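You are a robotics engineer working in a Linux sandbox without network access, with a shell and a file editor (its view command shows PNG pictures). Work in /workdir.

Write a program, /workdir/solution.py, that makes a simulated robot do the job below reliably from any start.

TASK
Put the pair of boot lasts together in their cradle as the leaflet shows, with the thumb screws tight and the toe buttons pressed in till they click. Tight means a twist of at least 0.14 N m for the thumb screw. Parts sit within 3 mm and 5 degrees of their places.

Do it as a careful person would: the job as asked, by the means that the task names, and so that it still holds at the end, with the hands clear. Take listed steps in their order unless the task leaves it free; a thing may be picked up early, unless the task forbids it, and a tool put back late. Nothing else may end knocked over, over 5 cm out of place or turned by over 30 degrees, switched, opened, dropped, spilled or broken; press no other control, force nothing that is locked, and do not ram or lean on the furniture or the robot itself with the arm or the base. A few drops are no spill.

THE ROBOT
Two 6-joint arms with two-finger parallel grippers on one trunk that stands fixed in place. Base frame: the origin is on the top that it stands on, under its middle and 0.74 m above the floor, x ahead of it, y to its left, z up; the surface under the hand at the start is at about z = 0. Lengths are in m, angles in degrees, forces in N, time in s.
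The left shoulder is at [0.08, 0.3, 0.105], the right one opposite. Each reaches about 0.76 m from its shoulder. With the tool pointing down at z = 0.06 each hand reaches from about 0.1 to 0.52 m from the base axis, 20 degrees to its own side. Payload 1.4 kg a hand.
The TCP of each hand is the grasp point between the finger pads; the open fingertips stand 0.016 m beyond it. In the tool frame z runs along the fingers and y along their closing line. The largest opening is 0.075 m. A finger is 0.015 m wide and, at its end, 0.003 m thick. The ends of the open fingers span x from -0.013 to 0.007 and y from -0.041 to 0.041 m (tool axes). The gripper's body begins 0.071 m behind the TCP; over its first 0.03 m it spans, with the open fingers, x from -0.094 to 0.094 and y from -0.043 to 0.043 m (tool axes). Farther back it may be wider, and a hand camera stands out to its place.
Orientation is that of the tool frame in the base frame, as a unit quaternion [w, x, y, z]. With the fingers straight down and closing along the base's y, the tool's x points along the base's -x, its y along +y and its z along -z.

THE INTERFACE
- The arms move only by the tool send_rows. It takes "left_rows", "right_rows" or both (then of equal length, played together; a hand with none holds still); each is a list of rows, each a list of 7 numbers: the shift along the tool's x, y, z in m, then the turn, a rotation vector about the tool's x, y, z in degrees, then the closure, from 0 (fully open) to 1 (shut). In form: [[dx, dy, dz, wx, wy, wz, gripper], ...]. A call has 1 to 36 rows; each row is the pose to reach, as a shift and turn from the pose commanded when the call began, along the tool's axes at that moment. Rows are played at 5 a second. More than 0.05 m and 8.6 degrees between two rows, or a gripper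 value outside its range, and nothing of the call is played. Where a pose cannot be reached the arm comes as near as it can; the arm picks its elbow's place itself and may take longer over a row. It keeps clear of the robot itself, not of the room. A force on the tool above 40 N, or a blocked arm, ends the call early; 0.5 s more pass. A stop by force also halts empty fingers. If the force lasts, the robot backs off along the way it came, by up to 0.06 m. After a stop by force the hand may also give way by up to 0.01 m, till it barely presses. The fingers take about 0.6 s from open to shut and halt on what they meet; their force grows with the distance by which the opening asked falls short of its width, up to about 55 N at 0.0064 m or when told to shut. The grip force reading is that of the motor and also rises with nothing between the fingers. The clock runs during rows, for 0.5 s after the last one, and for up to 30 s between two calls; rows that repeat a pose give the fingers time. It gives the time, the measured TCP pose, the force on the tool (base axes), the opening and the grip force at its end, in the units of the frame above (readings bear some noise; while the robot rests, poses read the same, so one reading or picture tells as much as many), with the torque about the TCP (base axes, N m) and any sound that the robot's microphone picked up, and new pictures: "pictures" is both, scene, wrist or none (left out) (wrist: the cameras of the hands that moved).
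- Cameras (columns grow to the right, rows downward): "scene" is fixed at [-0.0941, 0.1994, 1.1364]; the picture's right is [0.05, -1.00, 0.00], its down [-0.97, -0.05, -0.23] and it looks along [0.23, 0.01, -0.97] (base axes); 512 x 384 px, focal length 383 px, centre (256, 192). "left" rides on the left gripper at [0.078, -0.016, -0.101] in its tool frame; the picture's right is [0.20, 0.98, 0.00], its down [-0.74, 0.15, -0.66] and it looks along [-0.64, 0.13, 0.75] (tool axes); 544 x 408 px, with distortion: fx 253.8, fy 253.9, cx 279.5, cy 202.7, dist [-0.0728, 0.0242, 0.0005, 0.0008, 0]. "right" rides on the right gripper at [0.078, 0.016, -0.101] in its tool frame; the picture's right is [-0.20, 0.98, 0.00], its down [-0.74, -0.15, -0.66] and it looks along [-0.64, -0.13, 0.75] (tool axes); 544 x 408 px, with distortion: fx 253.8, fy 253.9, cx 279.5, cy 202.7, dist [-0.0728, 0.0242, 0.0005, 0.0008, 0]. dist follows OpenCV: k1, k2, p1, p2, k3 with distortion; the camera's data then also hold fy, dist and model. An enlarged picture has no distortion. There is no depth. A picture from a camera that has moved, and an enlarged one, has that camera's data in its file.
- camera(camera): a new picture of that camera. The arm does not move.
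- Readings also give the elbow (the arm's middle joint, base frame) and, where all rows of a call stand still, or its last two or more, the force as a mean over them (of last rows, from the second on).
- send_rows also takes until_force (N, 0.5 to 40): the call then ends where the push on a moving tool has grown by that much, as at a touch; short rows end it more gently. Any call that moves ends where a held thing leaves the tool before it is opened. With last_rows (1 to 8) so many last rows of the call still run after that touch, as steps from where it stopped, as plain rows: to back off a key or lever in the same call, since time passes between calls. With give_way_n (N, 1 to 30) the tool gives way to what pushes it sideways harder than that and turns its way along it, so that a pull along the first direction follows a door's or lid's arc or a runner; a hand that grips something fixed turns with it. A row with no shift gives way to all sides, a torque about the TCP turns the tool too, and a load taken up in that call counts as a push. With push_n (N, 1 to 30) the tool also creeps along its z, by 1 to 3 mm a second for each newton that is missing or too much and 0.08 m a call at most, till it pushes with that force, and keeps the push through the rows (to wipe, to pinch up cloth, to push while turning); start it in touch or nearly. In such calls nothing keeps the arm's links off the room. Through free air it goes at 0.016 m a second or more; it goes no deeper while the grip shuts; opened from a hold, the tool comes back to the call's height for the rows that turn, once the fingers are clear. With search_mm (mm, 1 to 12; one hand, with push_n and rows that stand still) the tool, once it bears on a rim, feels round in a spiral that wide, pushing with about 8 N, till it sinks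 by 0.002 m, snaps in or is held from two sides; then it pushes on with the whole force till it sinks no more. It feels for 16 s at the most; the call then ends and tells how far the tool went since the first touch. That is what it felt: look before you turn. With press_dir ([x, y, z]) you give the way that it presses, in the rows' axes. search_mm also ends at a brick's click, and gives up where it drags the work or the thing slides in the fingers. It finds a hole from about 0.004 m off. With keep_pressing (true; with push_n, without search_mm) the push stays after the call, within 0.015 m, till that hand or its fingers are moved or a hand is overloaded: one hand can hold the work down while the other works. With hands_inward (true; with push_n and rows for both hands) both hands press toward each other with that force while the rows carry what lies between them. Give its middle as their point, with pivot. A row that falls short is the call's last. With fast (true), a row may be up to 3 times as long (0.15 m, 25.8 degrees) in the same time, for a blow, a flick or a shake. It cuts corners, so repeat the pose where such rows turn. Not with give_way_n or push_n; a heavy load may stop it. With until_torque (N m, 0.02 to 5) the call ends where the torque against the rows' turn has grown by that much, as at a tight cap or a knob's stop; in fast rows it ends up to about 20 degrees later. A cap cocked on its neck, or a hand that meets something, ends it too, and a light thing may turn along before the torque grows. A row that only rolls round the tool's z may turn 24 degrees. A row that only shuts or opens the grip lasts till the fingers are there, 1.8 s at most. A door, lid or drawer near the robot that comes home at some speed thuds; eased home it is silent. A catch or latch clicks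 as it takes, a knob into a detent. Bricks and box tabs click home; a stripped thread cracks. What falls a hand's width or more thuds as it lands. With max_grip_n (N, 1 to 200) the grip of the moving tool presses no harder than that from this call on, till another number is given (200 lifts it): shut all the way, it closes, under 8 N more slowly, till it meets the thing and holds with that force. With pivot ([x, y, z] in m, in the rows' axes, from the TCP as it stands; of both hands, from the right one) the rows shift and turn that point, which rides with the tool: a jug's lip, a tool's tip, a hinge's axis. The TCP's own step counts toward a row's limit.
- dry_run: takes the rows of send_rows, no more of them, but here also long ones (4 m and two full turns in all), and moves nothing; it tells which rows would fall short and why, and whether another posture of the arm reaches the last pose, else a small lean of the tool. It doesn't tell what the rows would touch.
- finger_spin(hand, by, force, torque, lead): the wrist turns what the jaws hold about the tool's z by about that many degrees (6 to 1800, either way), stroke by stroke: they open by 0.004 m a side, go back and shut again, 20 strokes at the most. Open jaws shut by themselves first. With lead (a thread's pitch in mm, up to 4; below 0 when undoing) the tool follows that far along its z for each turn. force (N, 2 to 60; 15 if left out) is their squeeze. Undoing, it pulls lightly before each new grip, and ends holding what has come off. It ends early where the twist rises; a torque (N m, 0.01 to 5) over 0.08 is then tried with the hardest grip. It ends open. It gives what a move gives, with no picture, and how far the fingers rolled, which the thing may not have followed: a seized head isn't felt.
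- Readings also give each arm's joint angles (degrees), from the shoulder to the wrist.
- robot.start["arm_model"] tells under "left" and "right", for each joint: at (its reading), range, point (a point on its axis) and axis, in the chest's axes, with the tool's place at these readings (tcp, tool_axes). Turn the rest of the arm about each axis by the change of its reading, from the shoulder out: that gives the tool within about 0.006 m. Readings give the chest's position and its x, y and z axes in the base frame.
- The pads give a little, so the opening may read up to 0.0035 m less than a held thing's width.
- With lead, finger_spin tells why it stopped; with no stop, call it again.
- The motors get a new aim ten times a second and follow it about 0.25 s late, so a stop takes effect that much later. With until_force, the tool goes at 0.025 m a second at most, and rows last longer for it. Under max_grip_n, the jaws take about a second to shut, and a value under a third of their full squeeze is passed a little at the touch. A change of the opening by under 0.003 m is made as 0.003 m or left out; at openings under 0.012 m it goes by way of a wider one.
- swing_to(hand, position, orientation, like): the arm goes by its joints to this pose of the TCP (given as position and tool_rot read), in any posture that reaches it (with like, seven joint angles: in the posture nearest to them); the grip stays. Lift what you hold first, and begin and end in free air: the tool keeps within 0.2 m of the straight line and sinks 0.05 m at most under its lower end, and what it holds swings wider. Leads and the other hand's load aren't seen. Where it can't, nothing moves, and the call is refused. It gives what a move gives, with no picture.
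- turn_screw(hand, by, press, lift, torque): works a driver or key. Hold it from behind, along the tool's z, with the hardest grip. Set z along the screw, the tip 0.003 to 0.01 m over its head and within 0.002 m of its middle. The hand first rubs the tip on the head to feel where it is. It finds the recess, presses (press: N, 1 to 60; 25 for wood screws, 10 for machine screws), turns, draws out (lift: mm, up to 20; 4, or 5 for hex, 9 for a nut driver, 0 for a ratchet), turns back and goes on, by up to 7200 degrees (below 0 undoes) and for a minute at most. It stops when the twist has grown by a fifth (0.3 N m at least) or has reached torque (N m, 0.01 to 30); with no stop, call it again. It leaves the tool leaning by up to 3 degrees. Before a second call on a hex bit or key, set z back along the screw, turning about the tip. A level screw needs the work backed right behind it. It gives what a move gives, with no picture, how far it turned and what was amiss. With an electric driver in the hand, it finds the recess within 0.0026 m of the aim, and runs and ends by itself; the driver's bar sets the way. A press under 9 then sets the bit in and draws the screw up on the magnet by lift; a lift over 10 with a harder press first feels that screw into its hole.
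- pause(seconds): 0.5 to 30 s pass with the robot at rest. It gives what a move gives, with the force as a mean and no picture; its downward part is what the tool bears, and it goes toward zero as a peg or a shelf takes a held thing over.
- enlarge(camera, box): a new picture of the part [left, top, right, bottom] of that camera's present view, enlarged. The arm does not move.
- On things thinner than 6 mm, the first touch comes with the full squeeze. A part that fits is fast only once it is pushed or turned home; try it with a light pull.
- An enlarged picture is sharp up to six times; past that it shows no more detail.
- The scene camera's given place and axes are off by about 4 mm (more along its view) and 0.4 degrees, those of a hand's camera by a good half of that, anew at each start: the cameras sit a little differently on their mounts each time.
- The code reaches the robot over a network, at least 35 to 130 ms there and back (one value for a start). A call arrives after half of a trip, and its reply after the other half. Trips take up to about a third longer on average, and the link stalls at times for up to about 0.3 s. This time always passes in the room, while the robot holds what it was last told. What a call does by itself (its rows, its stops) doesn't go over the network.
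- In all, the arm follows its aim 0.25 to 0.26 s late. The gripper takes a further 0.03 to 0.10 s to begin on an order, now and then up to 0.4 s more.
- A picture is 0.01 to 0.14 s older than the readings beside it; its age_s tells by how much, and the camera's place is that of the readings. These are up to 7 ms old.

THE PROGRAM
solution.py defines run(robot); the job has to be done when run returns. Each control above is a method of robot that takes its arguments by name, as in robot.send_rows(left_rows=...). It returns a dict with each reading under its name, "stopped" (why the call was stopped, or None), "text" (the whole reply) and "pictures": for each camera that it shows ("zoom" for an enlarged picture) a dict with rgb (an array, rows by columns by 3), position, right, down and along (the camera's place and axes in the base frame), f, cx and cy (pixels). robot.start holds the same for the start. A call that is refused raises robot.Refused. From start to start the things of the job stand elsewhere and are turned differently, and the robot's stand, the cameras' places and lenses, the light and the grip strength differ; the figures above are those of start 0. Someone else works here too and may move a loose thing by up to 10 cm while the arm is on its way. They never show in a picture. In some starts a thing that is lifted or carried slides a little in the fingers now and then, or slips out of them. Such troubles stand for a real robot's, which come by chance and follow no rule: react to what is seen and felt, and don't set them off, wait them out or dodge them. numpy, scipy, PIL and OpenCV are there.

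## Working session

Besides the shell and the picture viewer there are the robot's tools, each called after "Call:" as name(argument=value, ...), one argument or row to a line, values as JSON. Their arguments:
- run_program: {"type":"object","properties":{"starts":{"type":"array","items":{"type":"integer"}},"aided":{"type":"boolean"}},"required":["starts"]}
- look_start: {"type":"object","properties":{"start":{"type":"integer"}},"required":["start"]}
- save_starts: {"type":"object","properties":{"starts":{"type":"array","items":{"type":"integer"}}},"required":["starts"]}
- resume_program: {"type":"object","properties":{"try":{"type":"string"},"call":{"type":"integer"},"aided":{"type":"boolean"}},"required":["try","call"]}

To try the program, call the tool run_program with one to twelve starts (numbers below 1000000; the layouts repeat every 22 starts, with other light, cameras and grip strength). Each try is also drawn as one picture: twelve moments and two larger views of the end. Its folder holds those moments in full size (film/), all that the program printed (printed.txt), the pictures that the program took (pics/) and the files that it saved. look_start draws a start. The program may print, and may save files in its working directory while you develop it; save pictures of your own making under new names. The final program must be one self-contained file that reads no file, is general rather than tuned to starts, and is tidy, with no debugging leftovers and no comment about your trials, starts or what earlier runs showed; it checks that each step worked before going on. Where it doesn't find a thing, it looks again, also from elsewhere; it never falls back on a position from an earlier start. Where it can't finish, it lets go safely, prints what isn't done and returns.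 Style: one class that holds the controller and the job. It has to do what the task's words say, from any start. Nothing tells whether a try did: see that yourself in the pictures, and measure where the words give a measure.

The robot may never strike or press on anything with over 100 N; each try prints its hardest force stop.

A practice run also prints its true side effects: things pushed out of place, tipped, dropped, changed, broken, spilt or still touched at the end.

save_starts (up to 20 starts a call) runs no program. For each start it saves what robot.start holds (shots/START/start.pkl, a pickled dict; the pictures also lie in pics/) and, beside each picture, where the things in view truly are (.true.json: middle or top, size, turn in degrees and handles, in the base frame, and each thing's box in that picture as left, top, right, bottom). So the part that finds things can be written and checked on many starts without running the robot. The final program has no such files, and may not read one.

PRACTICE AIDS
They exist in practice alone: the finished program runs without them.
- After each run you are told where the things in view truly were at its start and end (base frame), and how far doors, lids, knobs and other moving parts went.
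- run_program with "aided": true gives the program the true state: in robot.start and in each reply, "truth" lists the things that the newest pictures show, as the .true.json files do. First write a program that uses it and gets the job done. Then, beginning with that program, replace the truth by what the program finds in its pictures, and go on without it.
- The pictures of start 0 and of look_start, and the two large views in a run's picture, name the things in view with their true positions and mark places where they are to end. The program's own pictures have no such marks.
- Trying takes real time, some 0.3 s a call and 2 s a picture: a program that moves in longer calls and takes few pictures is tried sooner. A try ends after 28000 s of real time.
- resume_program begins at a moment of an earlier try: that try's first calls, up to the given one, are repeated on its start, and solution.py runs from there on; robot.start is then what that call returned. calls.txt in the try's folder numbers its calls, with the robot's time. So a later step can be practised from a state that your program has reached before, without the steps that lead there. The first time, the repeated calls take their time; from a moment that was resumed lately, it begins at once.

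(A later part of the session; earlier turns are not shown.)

```bash
cd /workdir; cat src/c_vision.py src/c_wgrasp.py
```

```text
# ----------------------------------------------------------------------------------------------------- vision

# The cells of the maps of the table, and the heights at which room is mapped and blocks are sought.
CELL = 8 * MM
CELLS = np.stack(np.meshgrid(np.arange(-0.12, 0.72, CELL), np.arange(-0.75, 0.9, CELL), 0, indexing='ij'), -1)[:, :, 0]
PLACES = CELLS[6:-10:3, ::3].reshape(-1, 3)
ROOM_LEVELS = np.array([2, 14, 26, 38, 50]) * MM
BLOCK_LEVELS = np.array([8, 28, 55, 82]) * MM


def layers(heights):
    return CELLS + np.multiply.outer(heights, [0, 0, 1])[:, None, None]


def cells_under(points):
    cells = np.round((points[..., :2] - CELLS[0, 0, :2]) / CELL).clip(0, np.array(CELLS.shape[:2]) - 1)
    return tuple(np.moveaxis(cells.astype(int), -1, 0))


def footprint(points):
    """The cells under these points and next to them."""
    mask = np.zeros(CELLS.shape[:2], np.uint8)
    mask[cells_under(points)] = 1
    return cv2.dilate(mask, np.ones((3, 3))) > 0


def make_view(picture):
    """An undistorted picture with its edge features and its reported camera pose."""
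    rgb = picture['rgb']
    centre = np.array([picture['cx'], picture['cy']]) - 0.5
    if 'dist' in picture:
        bent, straight = (np.array([[picture['f'], 0, centre[0]], [0, fy, centre[1]], [0, 0, 1]])
                          for fy in (picture['fy'], picture['f']))
        maps = cv2.initUndistortRectifyMap(bent, np.array(picture['dist'], float), None, straight,
                                           rgb.shape[1::-1], cv2.CV_32FC1)
        rgb = cv2.remap(rgb, *maps, cv2.INTER_CUBIC, borderMode=cv2.BORDER_REPLICATE)
    axes = Rotation.from_matrix(np.c_[picture['right'], picture['down'], picture['along']]).as_matrix()
    return Record(rgb=cv2.GaussianBlur(rgb, (0, 0), 0.7), focal=picture['f'], centre=centre, tints={},
                  size=np.array(rgb.shape[1::-1]), reported=pose(axes, picture['position']))


def project(view, points):
    """Pixels of points in the camera's frame; those behind the camera fall far outside."""
    depth = points[..., 2:]
    return np.where(depth > 0.02, view.focal * points[..., :2] / np.maximum(depth, 0.02) + view.centre, -1e4)


def in_picture(view, pixels, border=3):
    return np.all((pixels >= border) & (pixels < view.size - 1 - border), -1)


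def sample(image, pixels):
    """Image values at pixels (rows x columns x 2)."""
    return cv2.remap(image, pixels.astype(np.float32), None, cv2.INTER_LINEAR, borderMode=cv2.BORDER_REPLICATE)


def ramp(values, zero, one):
    return np.clip((values - zero) / (one - zero), 0, 1)


def shades(view):
    """Logarithms of red over green and of blue over green, which depend little on shadow, and of the brightness."""
    logs = np.log(view.rgb.astype(np.float32) + 8)
    return np.stack([logs[..., 0] - logs[..., 1], logs[..., 2] - logs[..., 1], logs[..., 1]], -1)


def tint(view, name):
    """How well each pixel fits a material's colour, from 0 to 255; colours are judged against the table's."""
    if name not in view.tints:
        red, blue, light = np.moveaxis(shades(view) - np.float32(view.source.table), -1, 0)
        rules = {'table': lambda: ramp(np.hypot(red, 0.85 * blue), 0.06, 0.04) * ramp(light, -1.1, -0.9),
                 'green': lambda: ramp(red, -0.05, -0.15) * ramp(blue, -0.1, -0.3),
                 'brown': lambda: ramp(red, 0.05, 0.1) * ramp(red, 0.4, 0.3) * ramp(abs(blue + 0.08), 0.25, 0.17),
                 'red': lambda: ramp(red, 0.35, 0.5) * ramp(blue + 0.25 * red, -0.05, 0.1),
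                 'blue': lambda: ramp(blue - red, 0.4, 0.6),
                 'brass': lambda: ramp(blue, -0.3, -0.55) * ramp(red, -0.02, 0.08) * ramp(red, 0.6, 0.45),
                 'pale': lambda: ramp(blue, -0.02, 0.04) * ramp(light, -0.5, -0.3),
                 'steel': lambda: np.ones_like(red),
                 'hollow': lambda: ramp(cv2.morphologyEx(light, cv2.MORPH_BLACKHAT, np.ones((27, 27))), 0.45, 0.75)}
        view.tints[name] = np.round(255 * rules[name]()).astype(np.uint8)
    return view.tints[name]


def ground(view):
    """How well each pixel fits the table or the cradle."""
    return np.maximum(tint(view, 'table'), tint(view, 'brown'))


def silhouette(view, triangles):
    """The pixels that triangles in the camera's frame cover."""
    mask = np.zeros(view.size[::-1], np.uint8)
    for corners in np.round(project(view, triangles[triangles[..., 2].min(1) > 0.021])).astype(np.int32):
        cv2.fillConvexPoly(mask, corners, 255)
    return mask


def seen_at(view, image, points):
    """Values from 0 to 1 that an image of the view has at points of the room; 0 outside it."""
    pixels = project(view, apply(inverse(view.camera), points.reshape(-1, 3)))
    columns, rows = np.round(pixels).clip(0, view.size - 1).astype(int).T
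    return (in_picture(view, pixels, 1) * image[rows, columns] / np.float32(255)).reshape(points.shape[:-1])


def at_height(view, pixel, height):
    """Where the ray through a pixel comes down to a height; far off if it doesn't."""
    ray = view.camera[:3, :3] @ np.r_[(pixel - view.centre) / view.focal, 1]
    return view.camera[:3, 3] + ray * (view.camera[2, 3] - height) / max(-ray[2], 0.01)


def best_matches(maps, weights, points, yaws):
    """Match a template, given by points with x, y and the number of a map, to maps of the table.

    Yields the places where it matches, best first; for each a list of scores and poses over the yaws, best first.
    """
    scores, half = [], int(norm(points[:, :2]).max() / CELL) + 2
    for yaw in yaws:
        cells = np.round(points[:, :2] @ turn(Z, yaw)[:2, :2].T / CELL).astype(int) + half
        kernels = np.zeros((len(maps), 2 * half + 1, 2 * half + 1), np.float32)
        np.add.at(kernels, (points[:, 2].astype(int), *cells.T), weights)
        scores.append(sum(cv2.filter2D(layer, -1, kernel, borderType=cv2.BORDER_CONSTANT)
                          for layer, kernel in zip(maps, kernels) if kernel.any()))
    scores, cells = np.reshape(scores, (len(yaws), -1)), CELLS.reshape(-1, 3)
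    for _ in range(4):
        distances = norm(cells - cells[scores.max(0).argmax()])
        near = np.flatnonzero(distances < 0.04)
        best = near[scores[:, near].argmax(1)]
        yield sorted([(row[i], shift(*cells[i]) @ turn(Z, yaw)) for row, i, yaw in zip(scores, best, yaws)],
                     key=lambda match: -match[0])
        scores[:, distances < 0.07] = -1


def block_template(shape):
    """Points within a block at each of BLOCK_LEVELS, and points just outside it, with their weights."""
    points, weights, step = [], [], CELL / 2
    places = grid(*[np.arange(-0.1, 0.1, step)] * 2)
    for level, height in enumerate(BLOCK_LEVELS):
        solid_there = shape.points[shape.points[:, 2] > height, :2]
        distance = cKDTree(np.r_[solid_there, [[9, 9]]]).query(places)[0]
        below = cKDTree(shape.points[:, :2]).query(places)[0]
        inside, outside = distance < 2.5 * MM, (distance > 7 * MM) & (below < 0.015)
        points.append(np.c_[places, np.full(len(places), level)][inside | outside])
        weights.append(np.where(inside, 1, -0.5)[inside | outside])
    weights = np.concatenate(weights)
    return weights / weights.clip(0).sum(), np.concatenate(points)


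def hidden(points, triangles, slack=1.2 * MM):
    """Which points the triangles hide; both are in the camera's frame."""
    normals = np.cross(triangles[:, 1] - triangles[:, 0], triangles[:, 2] - triangles[:, 0])
    offsets = np.sum(normals * triangles[:, 0], 1)
    facing = offsets < -1e-12
    triangles, normals, offsets = triangles[facing], normals[facing], offsets[facing]
    rays = unit(points).astype(np.float32)
    within = np.ones((len(points), len(triangles)), bool)
    for corner in range(3):
        within &= rays @ unit(np.cross(triangles[:, corner], triangles[:, corner - 2])).T.astype(np.float32) < 1e-5
    ray, face = np.nonzero(within)
    distance = offsets[face] / np.minimum(np.sum(rays[ray] * normals[face], 1), -1e-20)
    out = np.zeros(len(points), bool)
    out[ray[distance < norm(points[ray]) - slack]] = True
    return out


def cradle_edges(shape, eye, focal):
    """The cradle's rims, and the feet of those walls that show wide enough."""
    to_eye = eye - shape.upper[:, 0]
    ahead = np.sum(shape.outward * to_eye, 1)
    width = focal * ahead * (shape.upper[:, 0, 2] - shape.lower[:, 0, 2]) / norm(to_eye) ** 2
    outer = np.arange(len(width)) < 4
    return np.r_[shape.upper[(width < 0) | (width > 3)], shape.lower[(width > 3) | (outer & (width >= 0))]]


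def outline(view, thing, place, blockers):
    """Points on the edges that a thing shows at this place in the camera's frame, and the edges' directions."""
    shape, eye = thing.shape, inverse(place)[:3, 3]
    if thing.kind == 'cradle':
        edges = cradle_edges(shape, eye, view.focal)
        lift = np.zeros((len(edges), 3))
    else:
        facing = np.sum(shape.between * (eye - shape.smooth.mean(1))[:, None], -1) > 0
        rim = facing[:, 0] != facing[:, 1]
        edges = np.r_[shape.sharp, shape.smooth[rim]]
        lift = np.r_[np.zeros((len(shape.sharp), 3)), shape.between[rim].sum(1) * 0.1 * MM]
    ends = apply(place, edges)
    lengths = np.minimum(view.focal * norm(np.cross(unit(ends[:, 0]), unit(ends[:, 1]))), 1000)
    total = np.cumsum(lengths)
    marks = np.arange(0.5, total[-1], np.clip(total[-1] / 700, 2, 7))
    edge = np.searchsorted(total, marks)
    directions = edges[edge, 1] - edges[edge, 0]
    points = edges[edge, 1] - directions * ((total[edge] - marks) / lengths[edge])[:, None]
    seen = apply(place, points + lift[edge])
    shown = in_picture(view, project(view, seen))
    shown[shown] = ~hidden(seen[shown], np.r_[apply(place, shape.triangles), blockers])
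    return points[shown], unit(directions[shown])


def edge_geometry(view, place, points, directions):
    """Pixels of edge points, the edges' normals in the picture, and how a twist moves the edges along them."""
    seen = apply(place, points)
    pixels = project(view, seen)
    normals = unit(project(view, seen + 1e-4 * directions @ place[:3, :3].T) - pixels)[:, ::-1] * [1, -1]
    slopes = view.focal / seen[:, 2:] * np.c_[normals, -np.sum(normals * seen[:, :2], 1) / seen[:, 2]]
    return pixels, normals, np.c_[slopes, np.cross(seen, slopes)]


def edge_strength(view, thing, points, pixels, normals, reach):
    """Contrast along each normal, and how far the thing's colour borders on it."""
    across = pixels[:, None] + np.arange(-reach - 2, reach + 3)[:, None] * normals[:, None]
    along = normals[:, None, ::-1] * [1, -1]
    red, green, blue = np.moveaxis(sum(sample(view.rgb, across + k * along) / 3.0 for k in (-1.3, 0, 1.3)), -1, 0)
    features = np.stack([(red + green + blue) / 3, 2 * (green - red), 1.2 * (green - blue)], -1)
    light = cv2.blur(features[..., 0], (9, 1))[:, 2:-2] + 15
    colour = sample(tint(view, thing.colour), across) / 255
    colour = np.maximum(colour[:, :-4], colour[:, 4:])
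    if thing.kind == 'screw':
        colour[points[:, 2] < -6.5 * MM] = 1
    return norm(features[:, 3:-1] - features[:, 1:-3]) / light, 0.25 + 0.75 * colour


DRAWS = np.r_[np.zeros((1, 6)), np.random.default_rng(0).normal(size=(1200, 6))]
FEWEST_EDGE_POINTS = 16


def search_edges(view, thing, place, doubt, blockers):
    """The place within the doubt that puts most of the outline on edges, found from coarse to fine."""
    limit = np.inf
    for _ in range(5):
        points, directions = outline(view, thing, place, blockers)
        if len(points) < FEWEST_EDGE_POINTS:
            break
        step = 1 + len(points) // 220
        points, directions = points[::step], directions[::step]
        pixels, normals, motion = edge_geometry(view, place, points, directions)
        narrowed = np.linalg.inv(np.linalg.inv(doubt) + motion.T @ motion / len(points) / limit ** 2)
        twists = DRAWS @ np.linalg.cholesky((narrowed + narrowed.T) / 2).T
        offsets = motion @ twists.T
        scatter = offsets.std()
        if scatter < 1:
            break
        reach = int(min(3 * scatter + 3, 90))
        contrast, colour = edge_strength(view, thing, points, pixels, normals, reach)
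        scores = (np.minimum(contrast / 0.2, 1) * colour).astype(np.float32)
        scores = cv2.dilate(scores, np.ones((1, 1 + 2 * int(scatter / 6)), np.uint8))
        scores = cv2.GaussianBlur(scores, (0, 1), max(0.7, scatter / 6))
        scores -= scores.mean(1, keepdims=True)
        scores[:, [0, -1]] = 0
        columns = np.clip(np.round(offsets).astype(int) + reach, 0, 2 * reach)
        place = from_twist(twists[np.take_along_axis(scores, columns, 1).sum(0).argmax()]) @ place
        limit = scatter / 4.5
    return place


def fit_edges(view, thing, expected, doubt, blockers):
    """Fit a thing's outline to the picture, near the place expected in the camera's frame.

    Gives the place, what the edges tell about a twist of it (information and pull), and the share that matched.
    """
    place = search_edges(view, thing, expected, doubt, blockers)
    prior = np.linalg.inv(doubt)
    for widening in (2.5, 1.4, 1):
        points, directions = outline(view, thing, place, blockers)
        if len(points) < FEWEST_EDGE_POINTS:
            return None
        pixels, normals, motion = edge_geometry(view, place, points, directions)
        tolerance = max(0.8, 0.3 * MM * view.focal / np.median(apply(place, points)[:, 2]))
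        reach = int(2 * tolerance * widening + 2)
        contrast, colour = edge_strength(view, thing, points, pixels, normals, reach)
        before, middle, after = contrast[:, :-2], contrast[:, 1:-1], contrast[:, 2:]
        steps = np.arange(1 - reach, reach)
        worth = (middle >= before) * (middle > after) * ramp(middle, 0.02, 0.11) * colour[:, 1:-1]
        best = np.arange(len(points)), np.argmax(worth * middle ** 0.3 * np.exp(-2 * (steps / reach) ** 2), 1)
        fraction = np.clip((before - after)[best] / np.minimum(2 * (before - 2 * middle + after)[best], -1e-6), -1, 1)
        targets = pixels + (steps[best[1]] + fraction)[:, None] * normals
        for _ in range(4):
            pixels, _, motion = edge_geometry(view, place, points, directions)
            errors = np.sum((targets - pixels) * normals, 1)
            matched = worth[best] / (1 + (errors / (1.5 * tolerance * widening)) ** 2) ** 2
            weighted = motion.T * matched / (2.5 * tolerance ** 2)
            information, pull = weighted @ motion, weighted @ errors
            twist = np.linalg.solve(information + prior, pull + prior @ to_twist(expected @ inverse(place)))
            place, pull = from_twist(twist) @ place, pull - information @ twist
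    return Record(place=place, information=information, pull=pull, share=matched.mean(), count=len(points),
                  points=points, matched=matched)


# ------------------------------------------------------------------------------------------ grasps and fits

# For each kind of part, in millimetres: the width that the fingers feel, their opening on the way in and out, how
# far back along the fingers the hand is clear, and the height at which the part lies when it is set down.
# 'by' and 'toward' name a thing and a distance from the heel: these give the seat its place and its heading.
# 'approach' leads, in the seat's frame, to where the part is aimed; 'stages' lead on to where it is let go.
HANDLING = {
    'fore': Record(depth=7, proud=0, width=26, opening=42, back=55, height=0, by=('cradle', 220), toward=('cradle', 126),
                   approach=((-1.5, 0, 45), (-1.5, 0, 11)), stages=((-1.5, 0, 3), (1.5, 0, -2))),
    'heel': Record(depth=49, proud=0, width=54, opening=75, back=75, height=0, by=('fore', 126), toward=('cradle', 20),
                   approach=((0, 0, 78), (0, 0, 53)), stages=((0, 0, 43), (0, 0, 28), (0, 0, 11), (0, 0, -2))),
    'instep': Record(depth=10, proud=0, width=54, opening=72, back=55, height=0, by=('fore', 153), toward=('heel', SCREW_HOLE),
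                     approach=((12, 0, 58), (6, 0, 17), (1, 0, 15)), stages=((-1, 0, 13), (-0.5, 0, 5), (0, 0, -2))),
    'screw': Record(depth=53, proud=5, width=22, opening=34, back=45, height=11.5, by=('instep', SCREW_HOLE), toward=('instep', 0),
                    approach=((0, 0, 80), (0, 0, 57)), stages=((0, 0, 47), (0, 0, 36), (0, 0, 24))),
    'thimble': Record(depth=34, proud=0, width=21, opening=33, back=45, height=38, by=('heel', BORE), toward=('heel', 0),
                      approach=((0, 0, 60), (0, 0, 38)), stages=((0, 0, 28), (0, 0, 16), (0, 0, 4))),
    'button': Record(depth=7, proud=3, width=14, opening=24, back=45, height=7, by=('fore', SOCKET), toward=('fore', 0),
                     approach=((0, 0, 40), (0, 0, 13)), stages=((0, 0, 3.5),))}
LIFT = 45

# Where the blocks are pinched (distance from the heel, height), and where on the pads a turned part is held
# (tool x and z); each with how much it is disliked.
PINCHES = {'fore': ((117, 19, 0), (117, 27, 0.6), (117, 34, 1.5)), 'heel': ((70, 48, 0), (70, 62, 0.7), (70, 78, 1.5)),
           'instep': ((112, 66, 0), (112, 71, 0.4), (112, 78, 1.2))}
PAD_SPOTS = ((0, 7, 0), (0, 10, 0.3), (1, 12, 0.8), (1.5, 14, 1.5))


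def block_grasps(part):
    """Across a block's flanks or its tenon, and as a last resort by its dowel."""
    def place(along, across, height):
        return shift(*np.subtract((along, across * part.side, height), ORIGINS[part.kind]) * MM)

    for along, height, dislike in PINCHES[part.kind]:
        middle = np.mean([flank(along, side, height - 8)[0, 1] for side in (1, -1)]) * (part.kind != 'fore')
        for heading, tilt, roll in grid((0, 180), np.arange(-60, 46, 7.5), [0] if part.kind == 'fore' else (0, -11, 11)):
            yield (place(along, middle, height) @ turn(Z, heading) @ turn(X, roll) @ DOWN @ turn(Y, tilt)
                   @ shift(0, 0, -8 * MM), dislike + (tilt / 30) ** 2 + (roll / 7) ** 2)
    for heading, tilt in grid(np.arange(0, 360, 15), (-15, 0, 15)) if part.kind == 'fore' else []:
        yield place(*DOWEL, DECK + 5) @ turn(Z, heading) @ DOWN @ turn(Y, tilt) @ shift(-1.5 * MM, 0, -12.5 * MM), 6


def grasps_of(part):
    """Tool poses in a part's frame that keep the open hand clear of it, and how much each is disliked."""
    found = block_grasps(part) if part.kind in BLOCKS else [
        (DOWN @ turn(Y, tilt) @ shift(-x * MM, 0, -z * MM), dislike)
        for tilt in np.arange(-180, 180, 7.5) for x, z, dislike in PAD_SPOTS]
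    grasps, dislikes = map(np.array, zip(*found))
    spheres = hand_spheres(0, HANDLING[part.kind].opening * MM)
    centres = apply(grasps[:, None] @ shift(0, 0, np.arange(0, -0.05, -0.01)), spheres[:, :3])
    gaps = cKDTree(part.shape.points).query(centres)[0] - spheres[:, 3]
    clear = (gaps - 0.06 * norm(spheres[:, :3] - [0, 0, 0.016]).clip(0, 0.05)).min((1, 2)) > 0
    return grasps[clear], dislikes[clear]


def spins_of(part, places, step):
    """For each place of a part the poses that it can't be told from, beginning with one whose y is level."""
    if part.kind in BLOCKS:
        return places[:, None]
    first = np.degrees(np.arctan2(places[:, 2, 1], places[:, 2, 0]))
    return places[:, None] @ turn(Z, first[:, None] + np.arange(0, 360, step))


def attitudes_of(part):
    """How a part may be turned as it goes into its seat, and how much each way is disliked; a button may lean."""
    spins, leans = grid([0] if part.kind in BLOCKS else np.arange(0, 360, 15),
                        (0, -7.5, 7.5) if part.kind == 'button' else [0]).T
    tip = shift(0, 0, part.shape.points[:, 2].min())
    return tip @ turn(Z, spins) @ turn(Y, leans) @ inverse(tip), np.abs(leans) / 6


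def blindness(part, grasps):
    """How badly the hand's camera would show where a held screw's tip is."""
    sideways = np.degrees(np.arccos(unit(apply(grasps, camera_mount(1)[None, :3, 3])[:, 0])[:, 2]))
    return 4 * (part.kind == 'screw') * (ramp(sideways, 27, 12) + ramp(sideways, 65, 90))
```

```bash
cd /workdir; cat src/d_state.py src/e_motion.py
```

```text
# ------------------------------------------------------------------------------------------------- the robot's job

COLOURS = {'cradle': 'brown', 'heel': 'green', 'fore': 'green', 'instep': 'green', 'screw': 'brass',
           'thimble': 'steel', 'button': None}

# Small parts: the tint that gives one away, if not its own colour, and that patch's area; how far the origin lies
# above the patch; the tilts at which the part can rest, with the patch's height. Lengths are in millimetres.
CLUES = {'screw': (None, 330), 'thimble': ('hollow', 65), 'button': (None, 200)}
PATCH_SHIFTS = {'screw': 0, 'thimble': -4, 'button': 2}
RESTS = {'screw': ((82, 11), (180, 6), (0, 62)), 'thimble': ((0, 42),), 'button': ((90, 7), (180, 8), (0, 11))}

LEAFLET_SLOPE = 1.46
SAFE_HEIGHT = 0.11
PARKED = {'left': np.array([0., -10, 60, 70, 90, 0]), 'right': np.array([20., -10, 60, 70, 90, 0])}

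# What is unknown of an arm, with standard deviations: for each joint its offset, its give under one N m, its play
# and a part that drifts as the arm moves; then the twists by which its foot and its camera's seat are off.
OFFSET, GIVE, PLAY, DRIFT, FOOT, SEAT = (slice(6 * i, 6 * i + 6) for i in range(6))
DRIFT_SIZE = np.array([0.12, 0.06, 0.07, 0.1, 0.12, 0.12])
ARM_DOUBT = np.r_[1, 1, 1, 2.5, 2.5, 3, 0.01, 0.1, 0.1, 0.6, 0.6, 0.01, [0.08] * 6, DRIFT_SIZE,
                  np.sqrt(np.diag(spread((1, 1, 2.5), (0.4, 0.6, 0.01)))), np.sqrt(np.diag(spread(2, 0.25)))]
USUAL_ERRORS = np.where(np.arange(36) == PLAY.start, -0.12, 0)

# By how many degrees a joint's command has to lead before the joint slips.
STICKING = 0.3

# How far the hand goes, roughly, for one degree of each joint.
JOINT_LEVERS = np.array([0.4, 0.4, 0.35, 0.25, 0.2, 0.13]) * DEGREE


class LastAssembler:
    """Drives the two arms and puts the lasts together."""

    def __init__(self, robot):
        self.robot = robot
        self.random = np.random.default_rng(0)
        self.doubt = np.zeros((0, 0))
        self.scene = Record(name='scene', errors=np.zeros(6), sightings=0,
                            slot=self.new_slot(np.diag(spread(8, 0.4))))
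        self.arms = [Record(name=name, side=side, errors=USUAL_ERRORS.copy(), slot=self.new_slot(ARM_DOUBT ** 2),
                            q=None, sense=np.zeros(6), command=None, sag=np.zeros(6), grip=0.0, opening=FULL_OPENING,
                            held=None, sightings=0) for name, side in SIDES.items()]
        self.busy = self.arms[0]
        self.cradle = self.new_thing('cradle', 'cradle', 0)
        self.parts = [self.new_thing(f'{name} {kind}', kind, side) for kind in ORIGINS for name, side in SIDES.items()]
        for part in self.parts:
            part.grasps, part.dislikes = grasps_of(part)
        for source in self.arms + [self.scene]:
            source.table, source.samples = np.array([0.06, -0.18, 4.9]), []
        self.stand = stand_points()
        self.clear = np.zeros((len(ROOM_LEVELS), *CELLS.shape[:2]), bool)
        self.no_leaflet = np.zeros(CELLS.shape[1], bool)
        self.wall, self.far, self.clutter = 0.48, 0.4, None
        self.views, self.unmapped, self.dismissed = [], [], []
        self.unsearched = np.ones(len(PLACES))
        self.note(robot.start)

    def new_slot(self, variances):
        """Room in the filter for some more unknowns."""
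        size = len(self.doubt)
        self.doubt = np.diag(np.r_[np.diag(self.doubt), variances])
        return np.arange(size, len(self.doubt))

    def new_thing(self, name, kind, side):
        return Record(name=name, kind=kind, side=side, pose=None, holder=None, seated=False, done=False,
                      shape=cradle_shape() if kind == 'cradle' else part_shape(kind, side),
                      colour=COLOURS[kind] or ('red' if side > 0 else 'blue'), slot=self.new_slot(np.ones(6)))

    # ------------------------------------------------------------------------------- what is where

    def known(self):
        return [thing for thing in [self.cradle] + self.parts if thing.pose is not None]

    def world_pose(self, thing):
        return thing.pose if thing.holder is None else self.tool(thing.holder) @ thing.pose

    def misreading(self, arm, q, sense):
        """By how much the joints truly stand off their readings."""
        errors = arm.errors
        return errors[OFFSET] + errors[GIVE] * weight_torques(arm.side, q) + errors[PLAY] * sense + errors[DRIFT]

    def true_posture(self, arm):
        return arm.q + self.misreading(arm, arm.q, arm.sense)

    def foot(self, arm):
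        return shift(*shoulder(arm.side)) @ from_twist(arm.errors[FOOT]) @ shift(*-shoulder(arm.side))

    def tool(self, arm, postures=None):
        """Where the tool truly is, now or in the given true postures."""
        return tool_pose(arm.side, self.true_posture(arm) if postures is None else postures, self.foot(arm))

    def postures(self, arm, tools):
        return posture(arm.side, inverse(self.foot(arm)) @ tools)

    def mount(self, arm):
        return camera_mount(arm.side) @ from_twist(arm.errors[SEAT])

    def note(self, reply):
        """Take in the readings of a reply; the drifting errors are forgotten as the arms move."""
        for arm in self.arms:
            q = np.delete(np.array(reply[f'{arm.name}_joint angles'], float), 2)
            arm.opening = max(0.0, reply[f'{arm.name}_opening'])
            if arm.q is not None and np.abs(q - arm.q).max() > 0.05:
                moved = q - arm.q
                arm.sense = np.clip(arm.sense + 5 * moved, -1, 1)
                kept = np.exp(-0.1 - norm(moved) / 30 - np.abs(moved) / 15)
                slot = arm.slot[DRIFT]
                arm.errors[DRIFT] *= kept
                self.doubt[slot] *= kept[:, None]
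                self.doubt[:, slot] *= kept
                self.doubt[slot, slot] += (1 - kept ** 2) * DRIFT_SIZE ** 2
            arm.q = q
        return reply

    def put(self, thing, place, lengths, angles, holder=None):
        """Start a thing's estimate anew; its doubts are in millimetres and degrees along its parent's axes."""
        thing.pose, thing.holder = place, holder
        self.doubt[thing.slot] = 0
        self.doubt[:, thing.slot] = 0
        self.loosen(thing, lengths, angles)

    def loosen(self, thing, lengths, angles):
        axes = twist_map(pose(thing.pose[:3, :3].T))
        axes[5] *= 0.001 if thing.kind in PROFILES else 1
        self.doubt[np.ix_(thing.slot, thing.slot)] += axes @ spread(lengths, angles) @ axes.T

    def view_of(self, source, picture):
        view = make_view(picture)
        view.source, view.gripper = source, np.zeros((0, 3, 3))
        if source is not self.scene:
            view.q = posture(source.side, view.reported @ inverse(camera_mount(source.side)))
            view.q = view.q if np.abs(view.q - source.q).max() < 0.6 else source.q
            view.sense, source.q = source.sense, view.q
            view.gripper = apply(inverse(self.mount(source)), gripper_triangles(source.opening))
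        view.camera = self.camera_of(view)[0]
        view.open = cv2.erode(255 - silhouette(view, view.gripper), np.ones((7, 7)))
        return view

    def camera_of(self, view):
        """Where the camera truly was, and how the filter's unknowns twist it in its own frame."""
        source, effect = view.source, np.zeros((6, len(self.doubt)))
        effect[:, source.slot[-6:]] = np.eye(6)
        if source is self.scene:
            return view.reported @ from_twist(source.errors), effect
        frames = links(source.side, view.q + self.misreading(source, view.q, view.sense), self.foot(source))
        camera = frames[-1] @ self.mount(source)
        points, axes = joint_lines(source.side, frames)
        joints = twist_map(inverse(camera)) @ np.c_[np.cross(points, axes), axes].T * DEGREE
        for block, factor in ((OFFSET, 1), (GIVE, weight_torques(source.side, view.q)), (PLAY, view.sense), (DRIFT, 1)):
            effect[:, source.slot[block]] = joints * factor
        effect[:, source.slot[FOOT]] = twist_map(inverse(camera) @ self.foot(source) @ shift(*shoulder(source.side)))
        return camera, effect

    def aim_doubt(self, view):
        """By how many degrees the camera may have pointed elsewhere."""
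        view.camera, effect = self.camera_of(view)
        return np.sqrt(np.trace(effect[3:] @ self.doubt @ effect[3:].T)) / DEGREE

    def expect(self, view, thing):
        """A thing's place in the camera's frame, and how the filter's unknowns twist it."""
        camera, effect = self.camera_of(view)
        if thing.holder is view.source:
            place = inverse(self.mount(thing.holder)) @ thing.pose
            effect[:, thing.holder.slot[:-6]] = 0
        else:
            place = inverse(camera) @ self.world_pose(thing)
        effect[:, thing.slot] = -twist_map(place)
        return place, -effect

    def blockers(self, view, thing, place):
        """Triangles, in the camera's frame, of whatever may stand between the camera and a thing."""
        toward, extent = place[:3, 3], norm(thing.shape.sparse).max()
        triangles = [view.gripper]
        for other in self.known():
            if other is not thing and other is not self.cradle:
                there = inverse(view.camera) @ self.world_pose(other)
                nearest = toward * np.clip(there[:3, 3] @ toward / (toward @ toward), 0, 1)
                if norm(there[:3, 3] - nearest) < extent + norm(other.shape.sparse).max():
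                    triangles.append(apply(there, other.shape.triangles))
        return np.concatenate(triangles)

    def absorb(self, view, thing, fit):
        """Kalman update from a fitted outline, iterated because the first corrections are large."""
        own = twist_map(fit.place)
        pixel = norm(fit.place[:3, 3]) / view.focal
        blur = 0.3 * pixel / np.sqrt(np.var(fit.points, 0).sum())
        flaws = own @ spread(0.1 + 0.1 * pixel / MM, 0.06 + blur / DEGREE * np.array(
            [1, 1, 1e3 if thing.kind in PROFILES else 0.5])) @ own.T
        flaws[:3, :3] += np.outer(fit.place[:3, 3], fit.place[:3, 3]) * (blur * (0.3 if thing.kind == 'cradle' else 1)) ** 2
        softening = np.linalg.inv(np.eye(6) + fit.information @ flaws)
        information, pull = softening @ fit.information, softening @ fit.pull
        done = np.zeros(len(self.doubt))
        for _ in range(3):
            place, effect = self.expect(view, thing)
            cross = self.doubt @ effect.T
            gain = cross @ np.linalg.inv(np.eye(6) + information @ effect @ cross)
            step = gain @ (information @ (to_twist(fit.place @ inverse(place)) + effect @ done) + pull) - done
            done += step
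            for source in self.arms + [self.scene]:
                source.errors += step[source.slot]
            for other in self.known():
                other.pose = other.pose @ from_twist(step[other.slot])
            if np.abs(step).max() < 0.2:
                break
        self.doubt -= gain @ information @ cross.T
        self.doubt = (self.doubt + self.doubt.T) / 2
        view.camera = self.camera_of(view)[0]

    def measure(self, view, thing, lengths=0.5, angles=0.4):
        """Fit a thing in a view, allowing that much beyond the filter's doubt; None if too little of it shows."""
        place, effect = self.expect(view, thing)
        if not in_picture(view, project(view, apply(place, thing.shape.sparse))).any():
            return None
        own = twist_map(place)
        doubt = 1.5 * effect @ self.doubt @ effect.T + own @ spread(lengths, angles) @ own.T
        return fit_edges(view, thing, place, doubt, self.blockers(view, thing, place))

    def try_at(self, view, thing, place, lengths, angles):
        """Fit a thing's shape near a supposed place in the room, whatever is known of the thing itself."""
        camera, effect = self.camera_of(view)
        local, own = inverse(camera) @ place, twist_map(inverse(camera) @ pose(position=place[:3, 3]))
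        doubt = effect @ self.doubt @ effect.T + own @ spread(lengths, angles) @ own.T
        return fit_edges(view, thing, local, doubt, self.blockers(view, thing, local))

    # ------------------------------------------------------------------------------- room to move

    def arm_spheres(self, arm, postures, in_hand):
        """Centres and radii of spheres given in the tool frame, followed by those of the arm's links."""
        frames = links(arm.side, postures, self.foot(arm))
        groups = {6: in_hand, **ARM_SPHERES}
        return (np.concatenate([apply(frames[link], spheres[:, :3]) for link, spheres in groups.items()], -2),
                np.concatenate([spheres[:, 3] for spheres in groups.values()]))

    def other(self, arm):
        return self.arms[arm is self.arms[0]]

    def standing_points(self, without=None):
        """Points on the robot's stand and on the known things that no hand holds."""
        return np.concatenate([self.stand] + [apply(thing.pose, thing.shape.points) for thing in self.known()
                                              if thing.holder is None and thing is not without])

    def room(self, arm=None, without=None, floor=0.0):
        """Everything to keep clear of; for a given arm that includes the other one."""
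        clouds = [self.standing_points(without), self.clutter_points()]
        if arm is not None:
            other = self.other(arm)
            spheres = np.column_stack(self.arm_spheres(other, self.true_posture(other), self.carried(other)))
            clouds.append(sphere_points(spheres[spheres[:, 3] > 9 * MM] + [0, 0, 0, 0.015]))
        return Record(tree=cKDTree(np.concatenate(clouds), balanced_tree=False), floor=floor)

    def gaps(self, arm, postures, room, in_hand):
        """Free distance round each sphere of hand and arm, for each of a stack of true postures."""
        centres, radii = self.arm_spheres(arm, postures, in_hand)
        free = np.minimum(room.tree.query(centres, distance_upper_bound=0.085, eps=0.1)[0], 0.085)
        free = np.minimum(free, centres[..., 2] - np.maximum(room.floor, self.support(centres)))
        free = np.minimum(free, self.wall - centres[..., 1])
        upper_arm, hand = links(arm.side, postures, self.foot(arm))[1], slice(len(in_hand))
        local = apply(inverse(upper_arm), centres[..., hand, :])
        local[..., 2] -= np.clip(local[..., 2], 0, 0.264)
        free[..., hand] = np.minimum(free[..., hand], norm(local) - 0.04)
        return free - radii

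    def within_limits(self, arm, postures):
        """Degrees that true postures have to spare; negative out of reach or close above the shoulder."""
        q = postures - arm.errors[OFFSET]
        upper, lower, hand = np.moveaxis(np.cumsum(q[..., 1:4], -1) * DEGREE, -1, 0)
        ahead = 0.02 + 0.264 * np.sin(upper) + 0.245 * np.sin(lower) - 0.06 * np.cos(lower) + 0.074 * np.sin(hand)
        return np.nan_to_num(np.minimum(np.minimum(q - LOWEST, HIGHEST - q).min(-1), (ahead - 0.06) * 300), nan=-99)

    def leaned(self, arm, tools):
        """A stack of tool poses, each leaning outward as far as the arm needs to reach it well."""
        axes = unit(np.cross(tools[:, :3, 3] - shoulder(arm.side), [0, 0, 1]))
        tools, spare = tools.copy(), self.within_limits(arm, self.postures(arm, tools))
        for _ in range(3):
            short = np.flatnonzero(spare < 8)
            if len(short):
                tried = pose(Rotation.from_rotvec(axes[short] * 5 * DEGREE).as_matrix() @ tools[short, :3, :3],
                             tools[short, :3, 3])
                gained = self.within_limits(arm, self.postures(arm, tried))
                better = gained >= spare[short]
                tools[short[better]], spare[short[better]] = tried[better], gained[better]
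        return tools

    def carried(self, arm, opening=None):
        """Spheres of the hand and of what it holds."""
        spheres = hand_spheres(arm.side, arm.opening if opening is None else opening)
        if arm.held is None:
            return spheres
        points = apply(arm.held.pose, thin(arm.held.shape.points, 0.016 if arm.held.kind in BLOCKS else 0.008))
        return np.r_[spheres, np.c_[points, np.full(len(points), 3 * MM)]]

    def free_way(self, arm, start, end, room, in_hand, margin):
        """Whether the straight way in joint space keeps the margin, or no less than its two ends do."""
        shares = np.linspace(0, 1, 3 + int(np.abs(end - start) @ JOINT_LEVERS / 0.03))
        postures = start + np.outer(shares, end - start)
        if self.within_limits(arm, postures)[1:-1].min() < 0:
            return False
        gaps = self.gaps(arm, postures, room, in_hand)
        travel = shares[:, None] * (np.abs(end - start) @ JOINT_LEVERS)
        needed = np.minimum(gaps[0] + 0.1 * travel, gaps[-1] + 0.1 * travel[::-1]) - 3 * MM
        return bool(np.all(gaps >= np.minimum(margin, needed)))

    def route(self, arm, goal, room, in_hand, margin=0.022):
        """Postures from the present one to the goal by a short free way, or None."""
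        start = self.true_posture(arm)
        if self.free_way(arm, start, goal, room, in_hand, margin):
            return [start, goal]
        scales = self.random.uniform(0.15, 1, (900, 1))
        stops = start + self.random.random((900, 1)) * (goal - start)
        stops += scales * (self.random.normal(size=(900, 6)) * [12, 14, 14, 18, 12, 25] + [0, -14, -14, 0, 0, 0])
        stops = stops[self.within_limits(arm, stops) > 2]
        stops = stops[self.gaps(arm, stops, room, in_hand).min(1) > margin + 5 * MM]
        outward, inward = (np.abs(stops - end) @ JOINT_LEVERS for end in (start, goal))
        firsts, lasts = [], []
        for stop in stops[np.argsort(outward + inward)[:90]]:
            first, last = (self.free_way(arm, end, stop, room, in_hand, margin) for end in (start, goal))
            if first and last:
                return [start, stop, goal]
            for a, b in [(stop, b) for b in lasts[:3] if first] + [(a, stop) for a in firsts[:3] if last]:
                if self.free_way(arm, a, b, room, in_hand, margin):
                    return [start, a, b, goal]
            firsts += [stop] * first
            lasts += [stop] * last
        return None

    # ------------------------------------------------------------------------------- moving

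    def resync(self, arm):
        """Make the commanded pose known again, by commanding the pose that the arm reads."""
        arm.command = tool_pose(arm.side, np.clip(arm.q + arm.sag, LOWEST + 0.5, HIGHEST - 0.5))
        x, y, z, w = Rotation.from_matrix(arm.command[:3, :3]).as_quat().tolist()
        try:
            self.note(self.robot.swing_to(hand=arm.name, position=arm.command[:3, 3].tolist(),
                                          orientation=[w, x, y, z], like=np.insert(arm.q, 2, 0).tolist()))
        except self.robot.Refused:
            self.log('resync refused')

    def send(self, arm, commands, **options):
        """Play commanded tool poses as rows; gives the last reply, with 'complete' false if it ended early."""
        for first in range(0, len(commands), 36):
            twists = to_twist(inverse(arm.command) @ commands[first:first + 36])
            rows = np.c_[twists[:, :3], twists[:, 3:] / DEGREE, np.full(len(twists), arm.grip)].tolist()
            reply = self.note(self.robot.send_rows(**{f'{arm.name}_rows': rows}, pictures='none', **options))
            reply['complete'] = not reply['stopped'] and 'out of reach' not in reply['text']
            if not reply['complete']:
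                arm.command = tool_pose(arm.side, arm.q + arm.sag)
                break
            arm.command = commands[first:first + 36][-1]
        return reply

    def commands_for(self, arm, postures):
        """Tool poses to command so that the arm truly passes through these postures, and the last readings due."""
        lead, sense, leads, senses = np.zeros(6), arm.sense, [], []
        for step in np.diff(postures, axis=0, prepend=self.true_posture(arm)[None]):
            lead, sense = np.clip(lead + 6 * step, -1, 1), np.clip(sense + 5 * step, -1, 1)
            leads.append(lead)
            senses.append(sense)
        readings = postures - self.misreading(arm, postures, np.array(senses))
        aims = np.clip(readings + arm.sag + STICKING * np.array(leads), LOWEST + 0.3, HIGHEST - 0.3)
        return tool_pose(arm.side, aims), readings[-1]

    def paced(self, commands, speed):
        """Rows along a finely sampled way that start and end gently; speed is in metres a second."""
        steps = to_twist(inverse(commands[:-1]) @ commands[1:])
        rows = np.maximum(norm(steps[:, :3]) / (speed / 5), norm(steps[:, 3:]) / (min(8, 2 + 30 * speed) * DEGREE))
        rows = np.r_[0, np.cumsum(rows + 1e-9)]
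        count = int(np.ceil(rows[-1] + min(1.3, rows[-1])))
        pace = np.minimum(1, 0.55 * np.minimum(np.arange(count) + 1, count - np.arange(count) - 0.2))
        where = np.interp(np.cumsum(pace) / pace.sum() * rows[-1], rows, np.arange(len(rows)))
        before = np.minimum(where.astype(int), len(steps) - 1)
        return commands[before] @ from_twist(steps[before] * (where - before)[:, None])

    def follow(self, arm, legs, speed, learn=1.0, **options):
        """Move along legs of finely sampled true postures, and learn that share of the arm's sag at the end."""
        commands, due = self.commands_for(arm, np.concatenate(legs))
        rows, last = [], arm.command
        for leg in np.split(commands, np.cumsum([len(leg) for leg in legs[:-1]], dtype=int)):
            miss = to_twist(inverse(leg[0]) @ last)
            rows.append(self.paced(leg @ from_twist(np.outer(np.linspace(1, 0, len(leg)), miss)), speed))
            last = rows[-1][-1]
        reply = self.send(arm, np.concatenate(rows + [last[None]]), **options)
        self.log('~', learn, due - arm.q, (self.tool(arm)[:3, 3] - self.tool(arm, legs[-1][-1])[:3, 3]) / MM, legs[-1][-1] - legs[0][0])
        if reply['complete']:
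            arm.sag = np.clip(arm.sag + learn * (due - arm.q), -6, 6)
        else:
            self.resync(arm)
        return reply

    def steer(self, arm, goals, speed=0.05, learn=0.6, **options):
        """Move the tool straight through one or more poses; false if they are out of reach or the arm is stopped."""
        tools = np.r_[self.tool(arm)[None], np.reshape(goals, (-1, 4, 4))]
        legs = [self.postures(arm, blend(a, b, np.linspace(0, 1, 12))) for a, b in zip(tools, tools[1:])]
        if np.isnan(legs).any():
            return False
        return self.follow(arm, legs, speed, learn, **options)['complete']

    def travel(self, arm, goal, room=None, speed=0.22):
        """Go to a true posture through free air; false if there is no way or the arm was stopped."""
        room, in_hand = room or self.room(arm), self.carried(arm, max(arm.opening, FULL_OPENING * (1 - arm.grip)))
        stops = self.route(arm, goal, room, in_hand) or self.route(arm, goal, room, in_hand, 0.012)
        if stops is None:
            return False
        return self.follow(arm, [np.linspace(a, b, 40) for a, b in zip(stops, stops[1:])], speed, 0.85)['complete']

    def set_opening(self, arm, opening):
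        grip = 1 - min(opening / FULL_OPENING, 1)
        if abs(grip - arm.grip) > 0.01:
            arm.grip = grip
            self.send(arm, np.stack([arm.command] * 3))

    def park(self, arm):
        """Lift an arm out of the way of the other one and of the fixed camera."""
        return np.abs(self.true_posture(arm) - PARKED[arm.name]).max() < 8 or self.travel(arm, PARKED[arm.name])

    def wake(self, arm):
        """Shut the fingers and rise from the pose in which the arm was left."""
        self.resync(arm)
        arm.grip = 1.0
        self.follow(arm, [np.linspace(self.true_posture(arm), PARKED[arm.name], 40)], 0.2)
```

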